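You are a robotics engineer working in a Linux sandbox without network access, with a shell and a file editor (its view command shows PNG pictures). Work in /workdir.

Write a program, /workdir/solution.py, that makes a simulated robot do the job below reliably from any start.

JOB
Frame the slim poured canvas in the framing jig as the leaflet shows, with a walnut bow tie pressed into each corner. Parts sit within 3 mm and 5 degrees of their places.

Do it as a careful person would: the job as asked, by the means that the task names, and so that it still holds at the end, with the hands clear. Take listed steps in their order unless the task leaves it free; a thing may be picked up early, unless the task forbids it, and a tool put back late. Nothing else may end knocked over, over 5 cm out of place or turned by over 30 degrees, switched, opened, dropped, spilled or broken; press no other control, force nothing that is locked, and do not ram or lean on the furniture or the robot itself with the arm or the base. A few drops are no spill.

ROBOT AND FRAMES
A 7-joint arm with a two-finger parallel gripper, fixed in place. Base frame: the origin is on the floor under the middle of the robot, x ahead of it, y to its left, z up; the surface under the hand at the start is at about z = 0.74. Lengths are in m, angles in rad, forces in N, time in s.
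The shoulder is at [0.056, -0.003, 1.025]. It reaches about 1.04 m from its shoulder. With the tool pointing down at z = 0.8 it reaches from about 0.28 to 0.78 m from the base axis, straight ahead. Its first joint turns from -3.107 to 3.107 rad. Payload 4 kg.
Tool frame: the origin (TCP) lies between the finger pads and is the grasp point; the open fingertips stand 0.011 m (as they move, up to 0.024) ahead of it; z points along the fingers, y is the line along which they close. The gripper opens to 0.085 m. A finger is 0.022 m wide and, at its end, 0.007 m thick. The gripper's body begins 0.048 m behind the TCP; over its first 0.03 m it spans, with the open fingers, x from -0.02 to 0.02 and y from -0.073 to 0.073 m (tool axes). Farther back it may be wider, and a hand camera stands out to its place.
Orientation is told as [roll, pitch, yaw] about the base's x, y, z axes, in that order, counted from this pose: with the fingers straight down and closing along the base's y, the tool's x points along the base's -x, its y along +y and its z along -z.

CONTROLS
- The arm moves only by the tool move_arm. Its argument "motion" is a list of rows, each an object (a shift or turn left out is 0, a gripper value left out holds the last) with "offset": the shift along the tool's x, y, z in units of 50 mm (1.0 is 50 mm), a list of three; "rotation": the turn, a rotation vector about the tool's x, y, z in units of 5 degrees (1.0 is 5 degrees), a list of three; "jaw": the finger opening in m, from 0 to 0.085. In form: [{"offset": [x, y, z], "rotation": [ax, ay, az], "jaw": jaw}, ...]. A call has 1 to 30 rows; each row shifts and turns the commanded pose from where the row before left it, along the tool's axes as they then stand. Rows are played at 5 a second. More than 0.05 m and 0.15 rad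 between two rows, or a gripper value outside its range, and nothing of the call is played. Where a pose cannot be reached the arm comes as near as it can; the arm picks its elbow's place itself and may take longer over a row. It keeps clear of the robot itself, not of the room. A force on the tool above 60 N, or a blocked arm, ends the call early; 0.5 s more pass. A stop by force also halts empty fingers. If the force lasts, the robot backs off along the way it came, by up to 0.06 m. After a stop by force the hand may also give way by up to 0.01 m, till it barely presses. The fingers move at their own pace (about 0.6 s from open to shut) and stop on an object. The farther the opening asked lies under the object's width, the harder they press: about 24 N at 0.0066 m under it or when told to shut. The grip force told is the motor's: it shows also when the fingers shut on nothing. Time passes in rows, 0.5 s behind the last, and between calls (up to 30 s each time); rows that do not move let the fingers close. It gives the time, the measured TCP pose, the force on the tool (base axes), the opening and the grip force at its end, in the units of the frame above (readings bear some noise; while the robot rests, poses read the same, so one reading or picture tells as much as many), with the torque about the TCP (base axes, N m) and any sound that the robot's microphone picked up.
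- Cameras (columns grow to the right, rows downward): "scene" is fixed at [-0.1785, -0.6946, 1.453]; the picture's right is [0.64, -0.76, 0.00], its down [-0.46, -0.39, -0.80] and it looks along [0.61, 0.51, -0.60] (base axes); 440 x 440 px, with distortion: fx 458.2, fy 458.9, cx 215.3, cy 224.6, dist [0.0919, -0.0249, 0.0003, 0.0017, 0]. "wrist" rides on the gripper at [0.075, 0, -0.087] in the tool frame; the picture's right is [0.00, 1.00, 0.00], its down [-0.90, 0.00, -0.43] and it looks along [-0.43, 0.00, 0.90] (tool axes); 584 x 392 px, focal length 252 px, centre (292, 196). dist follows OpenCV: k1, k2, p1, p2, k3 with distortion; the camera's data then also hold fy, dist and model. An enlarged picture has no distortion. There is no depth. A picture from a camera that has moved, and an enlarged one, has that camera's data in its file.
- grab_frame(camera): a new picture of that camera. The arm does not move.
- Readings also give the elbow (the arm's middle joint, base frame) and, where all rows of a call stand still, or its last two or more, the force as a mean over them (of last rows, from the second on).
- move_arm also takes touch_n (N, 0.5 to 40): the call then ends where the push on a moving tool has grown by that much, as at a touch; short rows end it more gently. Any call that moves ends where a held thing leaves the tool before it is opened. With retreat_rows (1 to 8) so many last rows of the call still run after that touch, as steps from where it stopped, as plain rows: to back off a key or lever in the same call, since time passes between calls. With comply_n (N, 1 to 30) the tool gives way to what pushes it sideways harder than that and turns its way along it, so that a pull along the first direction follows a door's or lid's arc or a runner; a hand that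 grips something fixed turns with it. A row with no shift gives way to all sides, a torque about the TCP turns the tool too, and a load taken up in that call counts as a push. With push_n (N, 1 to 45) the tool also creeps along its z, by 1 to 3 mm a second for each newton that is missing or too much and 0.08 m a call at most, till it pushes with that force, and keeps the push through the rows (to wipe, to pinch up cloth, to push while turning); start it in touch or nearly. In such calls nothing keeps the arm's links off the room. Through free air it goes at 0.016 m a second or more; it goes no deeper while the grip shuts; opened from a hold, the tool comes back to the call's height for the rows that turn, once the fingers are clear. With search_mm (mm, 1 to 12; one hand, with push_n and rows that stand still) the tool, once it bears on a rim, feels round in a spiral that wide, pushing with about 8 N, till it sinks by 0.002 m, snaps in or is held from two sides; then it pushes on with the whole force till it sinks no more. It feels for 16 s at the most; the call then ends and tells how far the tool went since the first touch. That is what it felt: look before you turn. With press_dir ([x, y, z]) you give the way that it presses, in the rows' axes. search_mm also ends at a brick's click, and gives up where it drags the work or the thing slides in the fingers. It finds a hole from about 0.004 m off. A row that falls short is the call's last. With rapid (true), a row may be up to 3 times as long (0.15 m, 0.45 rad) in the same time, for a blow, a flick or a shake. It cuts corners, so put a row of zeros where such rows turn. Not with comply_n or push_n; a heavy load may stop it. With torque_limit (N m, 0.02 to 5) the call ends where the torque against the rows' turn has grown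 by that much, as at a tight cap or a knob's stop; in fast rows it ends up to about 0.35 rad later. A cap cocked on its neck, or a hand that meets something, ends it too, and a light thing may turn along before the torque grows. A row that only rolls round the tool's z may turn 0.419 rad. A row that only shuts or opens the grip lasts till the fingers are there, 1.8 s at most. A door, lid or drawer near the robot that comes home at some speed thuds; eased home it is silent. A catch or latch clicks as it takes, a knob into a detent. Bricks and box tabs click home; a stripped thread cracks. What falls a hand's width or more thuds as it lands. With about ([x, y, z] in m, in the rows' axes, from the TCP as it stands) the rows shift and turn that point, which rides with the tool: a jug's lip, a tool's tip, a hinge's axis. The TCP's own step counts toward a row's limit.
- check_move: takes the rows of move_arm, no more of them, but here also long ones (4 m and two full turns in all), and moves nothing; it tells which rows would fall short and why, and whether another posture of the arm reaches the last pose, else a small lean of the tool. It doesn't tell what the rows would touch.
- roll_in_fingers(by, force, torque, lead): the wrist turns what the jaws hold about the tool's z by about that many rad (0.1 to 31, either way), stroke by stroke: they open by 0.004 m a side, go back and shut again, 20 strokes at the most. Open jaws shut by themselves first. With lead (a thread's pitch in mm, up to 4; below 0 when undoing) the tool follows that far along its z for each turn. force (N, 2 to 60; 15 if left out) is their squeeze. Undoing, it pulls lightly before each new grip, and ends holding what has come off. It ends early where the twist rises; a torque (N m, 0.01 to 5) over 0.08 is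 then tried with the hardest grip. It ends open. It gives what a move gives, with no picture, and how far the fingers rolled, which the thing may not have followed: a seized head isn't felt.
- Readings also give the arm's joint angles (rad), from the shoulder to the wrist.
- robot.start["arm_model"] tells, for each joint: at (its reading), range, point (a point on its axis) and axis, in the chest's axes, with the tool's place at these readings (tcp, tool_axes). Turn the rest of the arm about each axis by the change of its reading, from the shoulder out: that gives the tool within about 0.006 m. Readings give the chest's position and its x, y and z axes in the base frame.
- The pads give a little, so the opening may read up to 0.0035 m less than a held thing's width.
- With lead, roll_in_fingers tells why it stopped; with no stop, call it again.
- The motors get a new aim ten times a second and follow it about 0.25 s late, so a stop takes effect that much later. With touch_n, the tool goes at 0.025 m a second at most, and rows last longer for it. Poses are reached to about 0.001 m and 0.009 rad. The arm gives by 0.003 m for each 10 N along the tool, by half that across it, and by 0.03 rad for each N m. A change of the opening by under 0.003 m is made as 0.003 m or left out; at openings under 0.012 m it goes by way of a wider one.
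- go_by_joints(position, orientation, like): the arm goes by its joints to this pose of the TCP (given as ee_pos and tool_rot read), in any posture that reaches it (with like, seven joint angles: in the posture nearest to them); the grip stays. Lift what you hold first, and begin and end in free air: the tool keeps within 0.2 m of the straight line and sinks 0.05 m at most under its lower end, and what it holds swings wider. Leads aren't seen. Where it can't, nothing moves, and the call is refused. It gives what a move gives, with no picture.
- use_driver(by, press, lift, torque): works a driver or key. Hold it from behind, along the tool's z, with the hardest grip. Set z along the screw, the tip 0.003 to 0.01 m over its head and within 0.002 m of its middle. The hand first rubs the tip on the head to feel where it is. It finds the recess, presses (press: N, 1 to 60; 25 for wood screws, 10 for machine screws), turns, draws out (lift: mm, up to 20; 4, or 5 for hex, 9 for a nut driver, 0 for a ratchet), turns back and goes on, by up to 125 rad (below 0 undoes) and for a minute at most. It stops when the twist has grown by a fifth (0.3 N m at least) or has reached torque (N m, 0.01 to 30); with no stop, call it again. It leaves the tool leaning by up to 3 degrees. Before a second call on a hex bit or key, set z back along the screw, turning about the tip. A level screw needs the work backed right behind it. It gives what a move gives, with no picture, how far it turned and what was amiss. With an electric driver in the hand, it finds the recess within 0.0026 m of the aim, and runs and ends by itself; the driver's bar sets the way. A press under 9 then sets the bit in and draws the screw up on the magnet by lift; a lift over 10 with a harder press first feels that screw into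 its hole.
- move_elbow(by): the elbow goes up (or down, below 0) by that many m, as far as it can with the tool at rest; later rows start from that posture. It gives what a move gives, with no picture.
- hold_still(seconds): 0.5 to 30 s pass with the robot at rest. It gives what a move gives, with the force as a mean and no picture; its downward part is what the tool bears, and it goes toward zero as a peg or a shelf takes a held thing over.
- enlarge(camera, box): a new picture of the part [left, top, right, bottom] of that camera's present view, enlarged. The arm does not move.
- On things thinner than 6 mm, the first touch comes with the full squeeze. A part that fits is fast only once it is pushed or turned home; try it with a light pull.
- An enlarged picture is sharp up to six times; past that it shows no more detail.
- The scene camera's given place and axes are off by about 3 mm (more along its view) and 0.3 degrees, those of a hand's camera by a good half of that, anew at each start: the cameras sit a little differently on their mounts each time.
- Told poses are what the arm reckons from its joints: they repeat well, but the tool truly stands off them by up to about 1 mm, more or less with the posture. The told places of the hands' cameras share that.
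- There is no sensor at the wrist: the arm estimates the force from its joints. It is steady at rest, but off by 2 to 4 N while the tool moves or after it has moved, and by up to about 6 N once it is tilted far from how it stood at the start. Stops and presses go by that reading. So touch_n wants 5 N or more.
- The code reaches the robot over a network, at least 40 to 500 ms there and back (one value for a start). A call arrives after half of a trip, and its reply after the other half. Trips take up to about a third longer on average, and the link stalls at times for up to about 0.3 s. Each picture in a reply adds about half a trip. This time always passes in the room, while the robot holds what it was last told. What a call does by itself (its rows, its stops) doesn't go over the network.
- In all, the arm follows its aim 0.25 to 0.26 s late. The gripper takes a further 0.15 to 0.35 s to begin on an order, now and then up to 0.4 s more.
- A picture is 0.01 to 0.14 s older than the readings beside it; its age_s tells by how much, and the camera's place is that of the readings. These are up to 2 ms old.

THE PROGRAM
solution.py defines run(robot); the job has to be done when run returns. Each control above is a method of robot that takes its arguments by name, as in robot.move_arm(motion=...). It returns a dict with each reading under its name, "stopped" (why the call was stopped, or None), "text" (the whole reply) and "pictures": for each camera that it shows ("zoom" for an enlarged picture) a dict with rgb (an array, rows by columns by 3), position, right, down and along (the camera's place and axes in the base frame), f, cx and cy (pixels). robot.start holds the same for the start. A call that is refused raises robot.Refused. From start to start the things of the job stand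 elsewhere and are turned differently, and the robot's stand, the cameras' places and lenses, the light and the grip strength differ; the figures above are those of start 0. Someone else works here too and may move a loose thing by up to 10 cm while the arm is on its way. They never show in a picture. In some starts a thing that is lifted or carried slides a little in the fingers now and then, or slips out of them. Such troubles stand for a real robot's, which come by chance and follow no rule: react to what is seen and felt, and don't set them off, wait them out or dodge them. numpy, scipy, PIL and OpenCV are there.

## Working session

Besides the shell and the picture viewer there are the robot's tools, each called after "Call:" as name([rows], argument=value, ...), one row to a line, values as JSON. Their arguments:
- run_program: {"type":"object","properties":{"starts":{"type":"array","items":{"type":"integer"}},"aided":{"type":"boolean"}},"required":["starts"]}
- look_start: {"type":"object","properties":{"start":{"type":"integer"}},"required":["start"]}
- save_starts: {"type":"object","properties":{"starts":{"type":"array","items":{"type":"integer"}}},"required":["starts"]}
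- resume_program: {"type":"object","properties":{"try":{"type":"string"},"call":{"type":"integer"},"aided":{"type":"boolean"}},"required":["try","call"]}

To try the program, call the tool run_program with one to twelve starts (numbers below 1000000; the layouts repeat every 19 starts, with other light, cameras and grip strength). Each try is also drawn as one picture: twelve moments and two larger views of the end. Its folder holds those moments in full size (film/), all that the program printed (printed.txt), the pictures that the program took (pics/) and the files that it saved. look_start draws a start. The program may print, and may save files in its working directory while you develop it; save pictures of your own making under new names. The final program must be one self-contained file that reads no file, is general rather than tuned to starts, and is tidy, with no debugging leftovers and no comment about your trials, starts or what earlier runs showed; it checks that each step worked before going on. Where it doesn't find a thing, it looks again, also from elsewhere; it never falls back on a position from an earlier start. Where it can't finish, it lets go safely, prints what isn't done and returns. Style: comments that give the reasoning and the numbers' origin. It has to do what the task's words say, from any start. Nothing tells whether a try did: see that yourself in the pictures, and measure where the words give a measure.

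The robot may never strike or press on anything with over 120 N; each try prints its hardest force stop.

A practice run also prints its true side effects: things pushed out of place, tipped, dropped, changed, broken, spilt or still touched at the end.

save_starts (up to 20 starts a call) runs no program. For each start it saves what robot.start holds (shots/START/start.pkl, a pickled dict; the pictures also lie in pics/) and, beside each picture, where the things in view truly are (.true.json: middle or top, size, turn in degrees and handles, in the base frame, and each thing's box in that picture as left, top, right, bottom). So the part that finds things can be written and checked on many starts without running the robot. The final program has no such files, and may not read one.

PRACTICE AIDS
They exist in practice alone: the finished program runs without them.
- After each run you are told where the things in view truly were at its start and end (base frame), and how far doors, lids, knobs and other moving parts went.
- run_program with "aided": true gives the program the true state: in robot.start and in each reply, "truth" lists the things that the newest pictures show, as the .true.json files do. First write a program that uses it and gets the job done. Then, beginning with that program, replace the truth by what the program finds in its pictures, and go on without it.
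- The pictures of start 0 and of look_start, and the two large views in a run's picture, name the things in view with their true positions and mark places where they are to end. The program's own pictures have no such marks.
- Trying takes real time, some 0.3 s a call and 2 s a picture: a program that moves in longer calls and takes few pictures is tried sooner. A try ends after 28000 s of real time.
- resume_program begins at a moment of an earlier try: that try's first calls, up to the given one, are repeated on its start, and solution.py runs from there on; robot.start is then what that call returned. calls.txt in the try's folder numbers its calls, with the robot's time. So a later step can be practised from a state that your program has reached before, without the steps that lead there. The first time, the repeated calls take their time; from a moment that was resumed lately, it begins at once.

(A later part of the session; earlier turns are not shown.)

```bash
cd /workdir && cat dev/tail.py dev/build.py; ls dev; cat dev/lg.py dev/rp.py
```

```text
# ---- development only: record calls and state snapshots; replay or resume ----
#ARGS
import pickle as _pk, time as _time, traceback as _tb, os as _os
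_lines=[]; _snaps={}
def _fmt(a):
    if isinstance(a,np.ndarray): return '['+' '.join('%.2f'%v for v in a.ravel())+']'
    if isinstance(a,(float,np.floating)): return '%.2f'%a
    return str(a)[:110]
def note(*a): _lines.append('%d '%(len(_REC.log)+_REC.base)+' '.join(map(_fmt,a)))
def _pack(r):
    r=dict(r)
    if r.get('pictures'): r['pictures']={k:{**p,'rgb':cv2.imencode('.png',np.asarray(p['rgb']))[1]} for k,p in r['pictures'].items()}
    return r
def _unpack(r):
    r=dict(r)
    if r.get('pictures'): r['pictures']={k:{**p,'rgb':cv2.imdecode(p['rgb'],1)} for k,p in r['pictures'].items()}
    return r
class _Rec:
    def __init__(s,robot,old=None,upto=0):
        s.r=robot; s.log=[]; s.old=old; s.upto=upto; s.base=0
        s.start=_unpack(old['start']) if old else robot.start
        s.Refused=robot.Refused if robot else KeyError
    def __getattr__(s,name):
        def call(**k):
            n=len(s.log)
            if n<s.upto:
                assert s.old['log'][n][0]==name,(n,name,s.old['log'][n][0])
                s.log.append(s.old['log'][n]); return _unpack(s.old['log'][n][2])
            if s.r is None: raise SystemExit
            r=getattr(s.r,name)(**k); s.log.append((name,k,_pack(r))); return r
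        return call
def _snap(J,tag):
    t=lambda x:x and (x.kind,x.pose.copy())
    _snaps.setdefault(len(_REC.log)+_REC.base,dict(tag=tag,camera=(J.camera.mount,J.camera.error.copy(),J.camera.grey),jig=t(J.jig),leaflet=t(J.leaflet),held=t(J.held),
        loose=[t(x) for x in J.loose],fitted={k:t(x) for k,x in J.fitted.items()},clutter=J.clutter.astype('f4'),on_table=list(J.on_table),
        arm=dict(aim=J.arm.aim,pose=J.arm.pose,jaw=J.arm.jaw,opening=J.arm.opening,twist=J.arm.twist)))
def _restore(J,s):
    t=lambda x:x and Thing(*x)
    J.camera=Camera(*s['camera']); J.jig,J.leaflet,J.held=t(s['jig']),t(s['leaflet']),t(s['held']); J.loose=[t(x) for x in s['loose']]
    J.fitted={k:t(x) for k,x in s['fitted'].items()}; J.clutter=s['clutter']; J.on_table=list(s['on_table']); J.arm.__dict__.update(s['arm']); J.sure=s['tag']!='survey'
def _wrap(name):
    f=getattr(Job,name)
    def w(J,*a,**k): _snap(J,name); return f(J,*a,**k)
    setattr(Job,name,w)
_wrap('survey'); _wrap('plan')
def _main(J): J.run()
def run(robot,old=None,upto=0):
    global _REC
    snap=None
    if old is None and 'snap' in ARGS:
        i=ARGS.index('snap'); old=_pk.load(open(f'/workdir/runs/{ARGS[i+1]}/log.pkl','rb')); snap=(ARGS[i+1],int(ARGS[i+2]))
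    elif old is not None: snap=old.get('snap')
    _REC=_Rec(robot,old,upto); t=_time.process_time()
    try:
        J=Job(_REC)
        if snap: _restore(J,_pk.load(open(f'/workdir/runs/{snap[0]}/snaps.pkl','rb'))[snap[1]]); _REC.base=snap[1]
        _main(J)
    except SystemExit: pass
    except BaseException: _lines.append(_tb.format_exc()); print(_tb.format_exc()[-700:])
    if robot:
        _pk.dump({'start':_pack(_REC.start),'log':_REC.log,'snap':snap},open('log.pkl','wb')); _pk.dump(_snaps,open('snaps.pkl','wb'))
        open('notes.txt','w').write('\n'.join(_lines)+'\n')
        print('calls',len(_REC.log),'cpu',round(_time.process_time()-t),'surprises',sum('SURPRISE' in l for l in _lines))
import glob,sys
s=''.join(open(f).read() for f in sorted(glob.glob('/workdir/src/[0-9]_*.py')))
open('/workdir/dev/prog.py','w').write(s)
if 'final' in sys.argv: open('/workdir/solution.py','w').write(s)
elif 'dev' in sys.argv: open('/workdir/solution.py','w').write(s+'\n\n'+open('/workdir/dev/tail.py').read().replace('#ARGS','ARGS=%r'%(['']+sys.argv[2:]))+(open('/workdir/dev/exp.py').read() if 'exp' in sys.argv else ''))
barfit.py
build.py
exp.py
g.py
jig0.npy
jigfit.py
leaf.py
lg.py
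mksnap.py
prog.py
rp.py
t3.py
t_can.py
t_can2.py
t_can3.py
t_find.py
t_held.py
t_held2.py
t_leaf.py
t_plan.py
t_plan2.py
t_pocket.py
t_pocket2.py
tail.py
tiefit.py
import sys,pickle,cv2,numpy as np
sys.path.insert(0,'/workdir/dev'); import g
def load(run): return pickle.load(open(f'/workdir/runs/{run}/log.pkl','rb'))
if __name__=='__main__':
    L=load(sys.argv[2])['log']
    if sys.argv[1]=='p':   # pictures by 1-based call number
        ims=[]
        for n in sys.argv[4:]:
            p=list(L[int(n)-1][2]['pictures'].values())[0]; im=cv2.resize(cv2.imdecode(p['rgb'],1),(584,392)); cv2.putText(im,n,(4,20),0,.7,(255,255,0),2); ims.append(im)
        g.mont(ims,int(sys.argv[3]),'/workdir/m1.png')
    else:
        for n in range(int(sys.argv[3]),int(sys.argv[4])+1):
            name,k,r=L[n-1]; k=dict(k); m=k.pop('motion',None)
            tot=np.sum([x['offset'] for x in m],0)*50 if m else ''
            print(n,name,k,len(m) if m else '',np.round(tot,2) if m else '',*[r.get(a) for a in ('time_s','ee_pos','force','grip_width')],(r.get('stopped') or '')[:(400 if sys.argv[1]=='T' else 22)])
"""Offline replay helper: rp.replay(run, upto, hook) runs solution-like code on a log with patched functions."""
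import sys,pickle,importlib.util,numpy as np,cv2
sys.path.insert(0,'/workdir/dev'); import g
def module():
    src=open('/workdir/dev/prog.py').read()+'\n\n'+open('/workdir/dev/tail.py').read().replace('#ARGS',"ARGS=['']")
    import types; m=types.ModuleType('sol'); sys.modules['sol']=m; exec(compile(src,'sol','exec'),m.__dict__); sys.modules['prog']=m; return m
def replay(m,run,upto=None):
    old=pickle.load(open(f'/workdir/runs/{run}/log.pkl','rb'))
    m.run(None,old,upto or len(old['log'])); return m._lines
def pic(P,run,n,opening=None):
    """Picture of call n (1-based, absolute) and the snapshot before it."""
    import lg
    D=lg.load(run); S=pickle.load(open(f'/workdir/runs/{run}/snaps.pkl','rb')); base=D['snap'][1] if D.get('snap') else 0
    s=S[max([k for k in S if k<n and S[k]['camera'][2] is not None] or [min(k for k in S if S[k]['camera'][2] is not None)])]
    L=D['log']; p=dict(list(L[n-base-1][2]['pictures'].values())[0]); p['rgb']=cv2.imdecode(p['rgb'],1)
    if opening is None: opening=[r['grip_width'] for _,_,r in L[:n-base] if r.get('grip_width') is not None][-1]
    return P.Picture(p,P.Camera(*s['camera']),opening),s
```

```bash
cd /workdir && grep -h -E "MOVE (short|long|canvas)|laid" runs/015_start*/notes.txt runs/014_start0/notes.txt | cut -c1-170 | grep -v "None \[" | head -120
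```

```text
26 MOVE long bar 1 [519.04 490.71] -> [501.39 169.59] skew 0.00 lean 0.00 cost 0.00
37 laid stopped in row 1: th [0.29 0.01 -0.21 -0.21 0.15 -0.00] [0.10 -0.70 2.70]
41 MOVE long bar 0 [392.10 461.20] -> [593.39 169.35] skew 0.00 lean 0.00 cost 0.00
53 laid stopped in row 1: th [-0.22 0.16 0.14 -0.17 0.02 -0.08] [0.20 -0.80 1.70]
57 MOVE short bar 1 [364.40 49.91] -> [547.13 70.47] skew 0.00 lean 0.00 cost 0.00
71 laid stopped in row 4: th [1.23 0.46 0.11 0.12 -0.08 0.13] [2.70 -1.10 2.10]
75 MOVE short bar 0 [541.69 -83.43] -> [547.65 268.47] skew 0.00 lean 0.00 cost 0.00
87 laid stopped in row 4: th [-0.54 -0.52 5.72 0.03 0.20 0.02] [-0.30 1.90 1.50]
93 laid stopped in row 4: th [-0.94 -0.25 -0.28 -0.03 0.20 0.07] [2.00 -0.60 1.80]
234 MOVE canvas 0 [634.71 451.55] -> [547.39 169.47] skew 0.00 lean 0.00 cost 0.38
248 laid stopped in row 1: th [-0.29 -0.19 -0.19 -0.08 0.06 -0.21] [0.90 0.50 -0.10]
26 MOVE long bar 1 [351.41 425.58] -> [498.77 170.46] skew 0.00 lean 0.00 cost 0.00
40 laid stopped in row 1: th [0.10 -0.25 0.20 0.15 0.31 -0.05] [-2.00 -0.60 0.90]
44 MOVE long bar 0 [565.00 532.26] -> [590.77 170.52] skew 0.00 lean 0.00 cost 0.12
58 laid stopped in row 1: th [-0.71 -0.00 -0.07 -0.01 0.17 0.03] [-2.20 0.40 -2.00]
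62 MOVE short bar 1 [547.25 -179.63] -> [544.84 71.49] skew 0.00 lean 0.00 cost 0.00
74 laid stopped in row 4: th [1.26 -0.56 -0.09 -0.03 0.15 0.04] [-0.20 0.30 0.10]
78 MOVE short bar 0 [335.27 162.73] -> [544.71 269.49] skew 0.00 lean 0.00 cost 0.00
89 laid stopped in row 4: th [0.35 -1.71 8.32 -0.01 -0.18 0.31] [-0.40 -2.20 -0.60]
95 laid stopped in row 4: th [0.26 0.79 -0.38 -0.01 -0.18 0.31] [-1.30 -0.50 1.20]
230 MOVE canvas 0 [566.52 415.29] -> [544.77 170.49] skew 0.00 lean 0.00 cost 0.00
243 laid stopped in row 1: th [0.02 -0.74 0.38 -0.11 0.57 0.24] [-0.50 -1.20 1.10]
26 MOVE long bar 1 [370.97 211.07] -> [548.94 -30.11] skew 0.00 lean 0.00 cost 0.00
40 laid stopped in row 1: th [-0.51 0.47 0.33 -0.04 0.02 -0.19] [-0.60 -1.20 0.10]
44 MOVE long bar 0 [521.58 247.61] -> [640.94 -29.96] skew 0.00 lean 0.00 cost 0.00
58 laid stopped in row 1: th [-0.13 0.22 0.19 0.07 0.05 0.16] [-0.80 0.70 -0.30]
62 MOVE short bar 0 [452.09 2.96] -> [594.78 68.97] skew 0.00 lean nan cost 0.00
76 laid stopped in row 4: th [-0.01 -0.51 -0.08 0.10 0.15 -0.06] [0.40 -0.90 -0.40]
80 MOVE short bar 1 [615.95 -276.80] -> [595.10 -129.03] skew 0.00 lean 0.00 cost 0.00
92 laid stopped in row 3: th [0.81 -0.04 8.53 0.32 -0.34 0.34] [-0.20 1.30 -0.50]
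97 laid stopped in row 3: th [0.27 -2.07 11.73 0.08 -0.79 -0.27] [-0.20 0.50 -1.60]
102 laid stopped in row 4: th [-0.08 0.23 3.23 0.26 -0.16 0.06] [-1.60 -2.00 -0.50]
129 MOVE short bar 1 [633.77 -224.30] -> [595.10 -129.03] skew 0.00 lean 0.00 cost 0.00
143 laid stopped in row 4: th [0.08 0.21 -0.09 0.17 0.02 0.24] [-0.30 0.30 0.80]
26 MOVE long bar 1 [387.52 38.47] -> [549.10 -129.91] skew 0.00 lean 0.00 cost 0.00
38 laid stopped in row 1: th [0.61 -0.12 -0.12 -0.11 -0.17 0.08] [-1.90 0.40 -0.20]
42 MOVE long bar 0 [636.18 192.73] -> [641.10 -130.00] skew 0.00 lean 0.00 cost 0.00
73 MOVE long bar 0 [642.39 66.32] -> [641.10 -130.00] skew 0.00 lean 0.00 cost 0.00
87 laid stopped in row 1: th [-0.08 0.22 -0.18 0.13 0.10 -0.04] [-0.50 -0.90 1.60]
91 MOVE short bar 0 [407.08 -194.96] -> [595.20 -30.96] skew 0.00 lean 0.00 cost 0.00
121 MOVE short bar 0 [408.65 -193.40] -> [595.20 -30.96] skew 0.00 lean 0.00 cost 0.00
134 laid stopped in row 4: th [0.77 0.33 0.11 0.07 0.03 0.19] [-0.90 -0.50 0.00]
138 MOVE short bar 1 [444.95 -377.90] -> [595.00 -228.96] skew 0.00 lean nan cost 0.00
151 laid stopped in row 4: th [0.21 -0.08 0.01 -0.01 -0.12 0.37] [-0.60 -1.20 0.70]
26 MOVE long bar 1 [582.78 15.44] -> [498.41 -180.03] skew 0.00 lean nan cost 0.00
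56 MOVE long bar 1 [349.85 13.17] -> [498.41 -180.03] skew 0.00 lean 0.00 cost 0.00
68 laid stopped in row 1: th [-0.14 0.73 0.19 0.49 0.11 -0.04] [0.30 -0.20 1.80]
72 MOVE long bar 0 [590.41 6.03] -> [590.41 -179.97] skew 0.00 lean nan cost 1.88
83 laid stopped in row 1: th [-0.83 -0.12 0.02 0.13 0.23 -0.23] [0.50 -0.10 -0.60]
87 MOVE short bar 0 [360.59 -309.31] -> [544.35 -81.00] skew 0.00 lean 0.00 cost 0.00
99 laid stopped in row 4: th [-0.69 -0.12 -0.38 0.43 -0.18 0.11] [-0.90 -2.20 0.40]
114 MOVE short bar 1 [509.30 -433.21] -> [544.48 -279.00] skew 0.00 lean 0.00 cost 0.00
126 laid stopped in row 4: th [0.65 0.80 -0.09 0.04 0.00 0.16] [-0.50 -1.20 0.40]
223 MOVE canvas 0 [559.91 125.59] -> [544.41 -180.00] skew 0.00 lean nan cost 0.00
253 MOVE canvas 0 [560.24 124.98] -> [544.41 -180.00] skew 0.00 lean 0.00 cost 0.00
284 MOVE canvas 0 [575.41 26.26] -> [544.41 -180.00] skew 0.00 lean 0.00 cost 0.00
26 MOVE long bar 1 [581.99 247.58] -> [499.12 -79.09] skew 0.00 lean 0.00 cost 0.00
56 MOVE long bar 1 [576.10 239.50] -> [499.12 -79.09] skew 0.00 lean 0.00 cost 0.00
69 laid stopped in row 1: th [0.07 -0.34 -0.12 0.04 0.06 0.00] [-0.30 -0.50 0.70]
73 MOVE long bar 0 [377.24 166.02] -> [591.12 -78.95] skew 0.00 lean 0.00 cost 0.00
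87 laid stopped in row 1: th [-0.16 0.22 0.14 0.15 -0.01 -0.12] [-1.20 0.90 0.30]
91 MOVE short bar 0 [500.85 -324.56] -> [544.97 19.98] skew 0.00 lean 0.00 cost 0.00
104 laid stopped in row 3: th [-0.51 -2.10 8.62 0.09 0.10 0.02] [0.60 -1.40 1.00]
107 laid stopped in row 3: th [-0.78 -2.10 8.42 0.09 0.21 0.02] [0.40 -0.30 3.40]
113 laid stopped in row 4: th [-0.87 0.67 -0.77 0.21 0.21 -0.09] [-0.20 -2.10 2.30]
128 MOVE short bar 1 [388.86 -58.48] -> [545.26 -178.02] skew 0.00 lean 0.00 cost 0.00
140 laid stopped in row 4: th [-0.02 -0.85 3.60 -0.14 -0.23 -0.25] [0.40 0.10 0.20]
144 laid stopped in row 4: th [0.78 -0.51 3.10 -0.25 -0.23 -0.25] [1.20 -1.20 0.50]
149 laid stopped in row 4: th [0.78 0.19 2.90 -0.25 -0.23 -0.25] [-0.10 -0.30 1.30]
176 MOVE short bar 1 [526.77 -286.71] -> [545.26 -178.02] skew 0.00 lean 0.00 cost 0.00
189 laid stopped in row 4: th [-1.20 -0.45 -0.28 0.07 0.04 -0.18] [0.30 -0.50 1.00]
309 MOVE canvas 0 [743.76 214.57] -> [545.12 -79.02] skew 0.00 lean 0.00 cost 0.00
311 MOVE canvas 0 [740.17 221.98] -> [545.12 -79.02] skew 0.00 lean 0.00 cost 0.00
26 MOVE long bar 1 [564.40 214.41] -> [499.16 -130.09] skew 0.00 lean 0.00 cost 0.00
37 laid stopped in row 1: th [-0.71 0.53 0.26 -0.03 -0.21 -0.04] [-0.30 -1.10 1.20]
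41 MOVE long bar 0 [416.86 209.63] -> [591.16 -130.13] skew 0.00 lean 0.00 cost 0.00
55 laid stopped in row 1: th [0.43 -0.09 -0.11 0.17 0.10 0.08] [-0.80 0.10 0.60]
59 MOVE short bar 0 [346.52 -337.44] -> [545.21 -31.11] skew 0.00 lean 0.00 cost 0.00
73 laid stopped in row 4: th [-0.02 -0.53 -0.18 0.19 0.10 0.17] [-0.20 -0.60 2.60]
77 MOVE short bar 1 [350.08 -170.99] -> [545.11 -229.11] skew 0.00 lean 0.00 cost 0.00
91 laid stopped in row 4: th [-0.15 -0.27 0.31 0.05 0.06 0.22] [-1.00 0.40 1.60]
196 MOVE canvas 0 [661.99 223.06] -> [545.16 -130.11] skew 0.00 lean 0.00 cost 0.00
210 laid stopped in row 1: th [0.63 -0.33 -1.69 -0.11 0.40 -0.13] [-0.30 -0.40 1.20]
```

```bash
cd /workdir && cat dev/t_plan2.py dev/g.py; grep -h -E "halves|peck|press" runs/015_start[126]/notes.txt | cut -c1-150 | head -70
```

```text
import sys,time; sys.path.insert(0,'dev')
from t_find import *
import prog
ims=[]
for s in map(int,sys.argv[1:]):
    P=load(s); J=Job.__new__(Job); J.fitted={}; J.held=None
    J.jig,J.leaflet=find_jig(P),find_leaflet(P); J.loose=[]; J.loose=find_parts(P,KIT,J.things()); J.clutter=find_clutter(P,J.things())
    J.on_table=[q[:2] for t in J.things() for q in place(t.pose,t.shape.corners)]
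    plan=Plan(*WORKSPACE,.003); im=np.dstack([sum(plan.warp(p,p.rgb[...,c]*p.clear,.75) for p in P)/np.maximum(.5,sum(plan.warp(p,p.clear,.75) for p in P)) for c in range(3)]).astype('u1').copy()
    for c in plan.cells(J.clutter).round().astype(int): im[c[1],c[0]]=(255,0,255)
    o=[len(J.loose)]; t0=time.time()
    for kind in PLACES:
        for it in range(12):
            if not J.open_places(kind): break
            try: m=J.plan(kind)
            except Surprise as e: o.append(str(e)); break
            part=m.hold.part; J.loose.remove(part)
            if m.number is None:
                o.append(f"{part.kind} skew{m.hold.skew/DEG:.0f} lean{np.arccos(-m.hold.tool[2,2])/DEG:.0f} c{m.hold.cost:.1f}"); J.loose.append(Thing(part.kind,level(*m.goal[:2,3],TABLE_Z,yaw_of(m.goal))))
                cv2.arrowedLine(im,*[tuple(plan.cells(x).astype(int)) for x in (part.middle,m.goal[:3,3])],(255,255,0),1)
            else:
                if m.hold.cost>.8: o.append(f'({part.kind} c{m.hold.cost:.1f})')
                if not J.way(lifted(m.hold.tool,HOVER),lifted(m.goal,.038)@m.hold.grip.tool,Thing(kind,inv(m.hold.grip.tool)),J.room(),m.hold.grip.width): o.append('NOWAY '+kind)
                J.fitted[kind,m.number]=Thing(kind,m.goal)
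    print(s,o,round(time.time()-t0),flush=True); ims.append(np.rot90(im[:, ::-1].transpose(1,0,2)[:, ::-1],0).copy())
g.mont(ims,3)
import numpy as np, cv2, pickle
from scipy.spatial.transform import Rotation as Rot
from scipy.spatial import ConvexHull
from scipy import ndimage as ndi
from PIL import Image
np.set_printoptions(suppress=True,linewidth=200)
R0=np.diag([-1.,1,-1])
def cam(p):
    R=np.array([p['right'],p['down'],p['along']]).T
    U,_,V=np.linalg.svd(R); return U@V,np.array(p['position'],float)
def rect(p,z,x0,x1,y0,y1,res):
    R,t=cam(p)
    xs=np.arange(x1,x0,-res); ys=np.arange(y1,y0,-res)
    X=np.stack(np.broadcast_arrays(xs[:,None],ys[None,:],z),-1)
    c=(X-t)@R
    u=p['cx']+p['f']*c[...,0]/c[...,2]-.5; v=p['cy']+p['f']*c[...,1]/c[...,2]-.5
    return cv2.remap(p['rgb'],u.astype('f4'),v.astype('f4'),cv2.INTER_CUBIC)

def planes(V):
    eq=ConvexHull(V).equations
    return np.unique(np.round(eq,7),axis=0)
def hidden(P,eye,solids,eps=5e-5):
    out=np.zeros(len(P),bool); D=eye-P
    for eq in solids:
        a=P@eq[:,:3].T+eq[:,3]+eps; b=D@eq[:,:3].T
        with np.errstate(divide='ignore',invalid='ignore'): t=-a/b
        lo=np.where(b<0,t,0).max(1); hi=np.where(b>0,t,1).min(1)
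        out|=np.maximum(lo,0)<np.minimum(hi,1)
    return out
def px(p,C): return np.stack([p['cx']-.5+p['f']*C[...,0]/C[...,2],p['cy']-.5+p['f']*C[...,1]/C[...,2]],-1)
def ring(V): return [(V[i],V[(i+1)%len(V)]) for i in range(len(V))]
def devfit(model,camof,x0,views,sig,reaches=(8,5,3,2,1.5,1.5),step=6,draw=None):
    x=np.array(x0,float); sig=np.array(sig,float)
    ims=[p['rgb'].astype('f4') for p in views]
    for reach in reaches:
        E,S=model(x); obs=[]
        for k,p in enumerate(views):
            R,t=camof(x,k); U=px(p,(E-t)@R); L=np.linalg.norm(U[:,1]-U[:,0],axis=1)
            n=np.clip((L/step).astype(int),0,300); i=np.repeat(np.arange(len(E)),n); s=np.concatenate([(np.arange(m)+1)/(m+1) for m in n])
            P=E[i,0]+s[:,None]*(E[i,1]-E[i,0]); u=px(p,(P-t)@R); T=((U[:,1]-U[:,0])/L[:,None])[i]; N=T[:,::-1]*[1,-1]
            h,w=ims[k].shape[:2]
            ok=~hidden(P,t,S)&(u[:,0]>8)&(u[:,0]<w-9)&(u[:,1]>8)&(u[:,1]<h-9)
            i,s,u,T,N=i[ok],s[ok],u[ok],T[ok],N[ok]
            d=np.arange(-reach-4,reach+4.01,.5)
            G=u[:,None,None]+d[None,:,None,None]*N[:,None,None]+np.arange(-3,4)[None,None,:,None]*T[:,None,None]
            prof=cv2.remap(ims[k],G[...,0].reshape(len(u),-1).astype('f4'),G[...,1].reshape(len(u),-1).astype('f4'),cv2.INTER_LINEAR).reshape(len(u),len(d),7,3).mean(2)
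            g=np.linalg.norm(ndi.gaussian_filter1d(prof,1.4,axis=1,order=1),axis=2)*2
            pk=(g[:,1:-1]>g[:,:-2])&(g[:,1:-1]>=g[:,2:])&(abs(d[1:-1])<=reach)&(g[:,1:-1]>3)
            sc=np.where(pk,np.minimum(g[:,1:-1],15)*np.exp(-.5*(d[1:-1]/reach*1.5)**2),0); j=sc.argmax(1)+1; ok=sc.max(1)>0
            r=np.arange(len(u)); a,b,c=g[r,j-1],g[r,j],g[r,j+1]
            off=d[j]+.25*(a-c)/np.minimum(a-2*b+c,-1e-6)
            obs.append((i[ok],s[ok],(u+off[:,None]*N)[ok],N[ok],u[~ok]))
        def res(x):
            E,_=model(x,False); o=[]
            for k,(i,s,q,N,_) in enumerate(obs):
                R,t=camof(x,k); o.append(((px(views[k],(E[i,0]+s[:,None]*(E[i,1]-E[i,0])-t)@R)-q)*N).sum(1))
            return np.concatenate(o)
        r0=res(x); J=np.stack([(res(x+np.eye(len(x))[a]*1e-6)-r0)/1e-6 for a in range(len(x))],1)
        dx=np.zeros(len(x))
        for it in range(10):
            r=r0+J@dx; w=1/(1+(r/(.25*reach))**2)
            dx=-np.linalg.solve((J.T*w)@J+np.diag(1/sig**2),(J.T*w)@r0+(x-x0)/sig**2)
        x+=dx
    r=res(x); print('n',len(r),'rms',r.std(),'med',np.median(abs(r)))
    if draw:
        E,S=model(x); out=[]
        for k,(i,s,q,N,miss) in enumerate(obs):
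            im=cv2.resize(views[k]['rgb'],None,fx=1.5,fy=1.5,interpolation=cv2.INTER_CUBIC); R,t=camof(x,k)
            for a in px(views[k],(E[i,0]+s[:,None]*(E[i,1]-E[i,0])-t)@R): cv2.circle(im,tuple(np.round(a*1.5+.25).astype(int)),1,(0,255,0),-1)
            for a in miss: cv2.circle(im,tuple(np.round(a*1.5+.25).astype(int)),1,(255,0,0),-1)
            out.append(im)
        draw.extend(out)
    return x
def mont(ims,n,out='m1.png'):
    ims=list(ims)
    while len(ims)%n: ims.append(ims[0]*0)
    Image.fromarray(np.vstack([np.hstack(ims[i:i+n]) for i in range(0,len(ims),n)])).save(out)
def rz(a): return Rot.from_rotvec([0,0,a]).as_matrix()
def rv(v): return Rot.from_rotvec(v).as_matrix()
import json,glob
def truth(s):
    seen={}
    for c in ('scene','wrist'):
        for t in json.load(open(f'/workdir/shots/{s%19}/pics/000_{c}.true.json'))['things']: seen[(t['name'],tuple(t['centre']))]=t
    return list(seen.values())
def survey(s): return pickle.load(open(f'/workdir/runs/008_start{s}/survey.pkl' if s else '/workdir/runs/007_start0/survey.pkl','rb'))
def overlay(pic,things,zoom=1,crop=None,others=()):
    import prog as P
    im=pic.rgb.astype('u1'); off=np.zeros(2)
    if crop is not None:
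        c,r=crop; off=np.round(np.array(c)-r); im=cv2.getRectSubPix(im,(2*r+1,2*r+1),tuple(map(float,off+r)))
    im=cv2.resize(im,None,fx=zoom,fy=zoom,interpolation=cv2.INTER_CUBIC)
    for t in things:
        _,p,_,_=P.edge_samples(pic,t,[o for o in list(things)+list(others) if o is not t])
        for a in p: cv2.circle(im,tuple(np.round((a-off+.5)*zoom-.5).astype(int)),0 if zoom==1 else 1,(0,255,0),-1)
    return im
106  halves 0.89 [-0.20 -0.19] 0.88 [-0.35 1.46]
110   peck 0.30 [0.01 0.21] [-0.07 -0.52] -0.39 [-1.70 -2.70 9.00] None
115   peck 0.90 [-0.34 0.71] [0.14 1.13] -5.99 [3.20 -0.40 3.30] None
120   press 25 None 0.18 [-6.20 -4.40 21.30]
132  halves 0.94 [0.73 0.48] 1.00 [0.67 0.71]
137   peck 0.30 [-0.47 0.42] [-0.19 0.70] -6.61 [0.60 -0.70 0.90] None
142   press 25 stopped in row 1: th 0.38 [0.80 0.50 0.80]
165  halves 0.92 [-0.15 -0.09] 1.00 [-0.36 -0.42]
170   peck 0.30 [-0.53 -0.12] [0.04 0.45] -6.31 [-0.30 -0.60 -0.50] None
175   press 25 None 0.08 [-7.20 -0.40 23.50]
221  halves 1.00 [-0.24 1.28] 0.99 [-0.52 0.83]
226   peck 0.30 [-0.48 0.21] [-0.63 0.35] -6.81 [-0.20 0.20 0.90] None
231   press 25 None -0.22 [-5.20 -3.10 23.30]
108  halves 0.69 [0.50 0.17] 0.83 [0.82 -0.03]
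113   peck 0.30 [-0.12 -0.00] [0.52 0.63] -7.60 [0.50 -1.50 0.10] None
118   press 25 None -0.52 [-9.20 -3.00 19.90]
130  halves 0.83 [0.77 0.46] 0.78 [-0.51 -0.20]
134   peck 0.30 [0.19 0.12] [0.83 0.05] -0.40 [0.30 0.70 0.10] stopped in row 2: th
137   peck 0.90 [0.19 0.97] [-0.09 0.83] -6.80 [-0.10 0.00 0.00] None
142   press 25 stopped in row 1: th -0.42 [-0.80 -1.80 -0.20]
154  halves 0.76 [0.45 -0.72] 0.83 [0.08 -0.70]
158   peck 0.30 [0.07 0.35] [0.14 0.77] -6.70 [-0.40 0.60 1.20] None
163   press 25 None -1.12 [-5.80 -1.30 20.60]
175  halves 0.80 [0.37 -0.94] 0.84 [0.37 -0.21]
180   peck 0.30 [-0.13 0.55] [-0.69 -0.01] -6.70 [-1.10 0.30 0.40] None
185   press 25 None -0.92 [-6.50 -2.00 20.40]
139  halves 0.85 [0.54 -0.49] 1.00 [0.19 -0.67]
144   peck 0.30 [0.07 0.06] [0.29 0.13] -7.00 [-0.70 -0.30 0.00] None
149   press 25 None -1.22 [-3.20 4.40 18.90]
161  halves 0.80 [0.12 -0.99] 0.98 [-0.59 -0.47]
164   peck 0.30 [-0.23 0.33] [-0.48 -0.55] -6.48 [2.40 -0.30 -0.70] None
169   press 25 stopped in row 1: th -0.82 [0.10 0.30 1.50]
181  halves 0.89 [0.68 0.50] 0.86 [-0.08 0.61]
184   peck 0.30 [-0.29 0.28] [-0.29 -0.15] -6.70 [-0.40 -0.70 0.00] None
189   press 25 None -1.32 [-5.50 2.00 19.40]
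212  halves 1.00 [0.69 0.43] 0.97 [-0.18 0.15]
215   peck 0.30 [-0.19 0.60] [-0.27 -0.17] -7.10 [1.40 -0.50 2.60] None
220   press 25 None -1.42 [-4.50 1.30 21.60]
```

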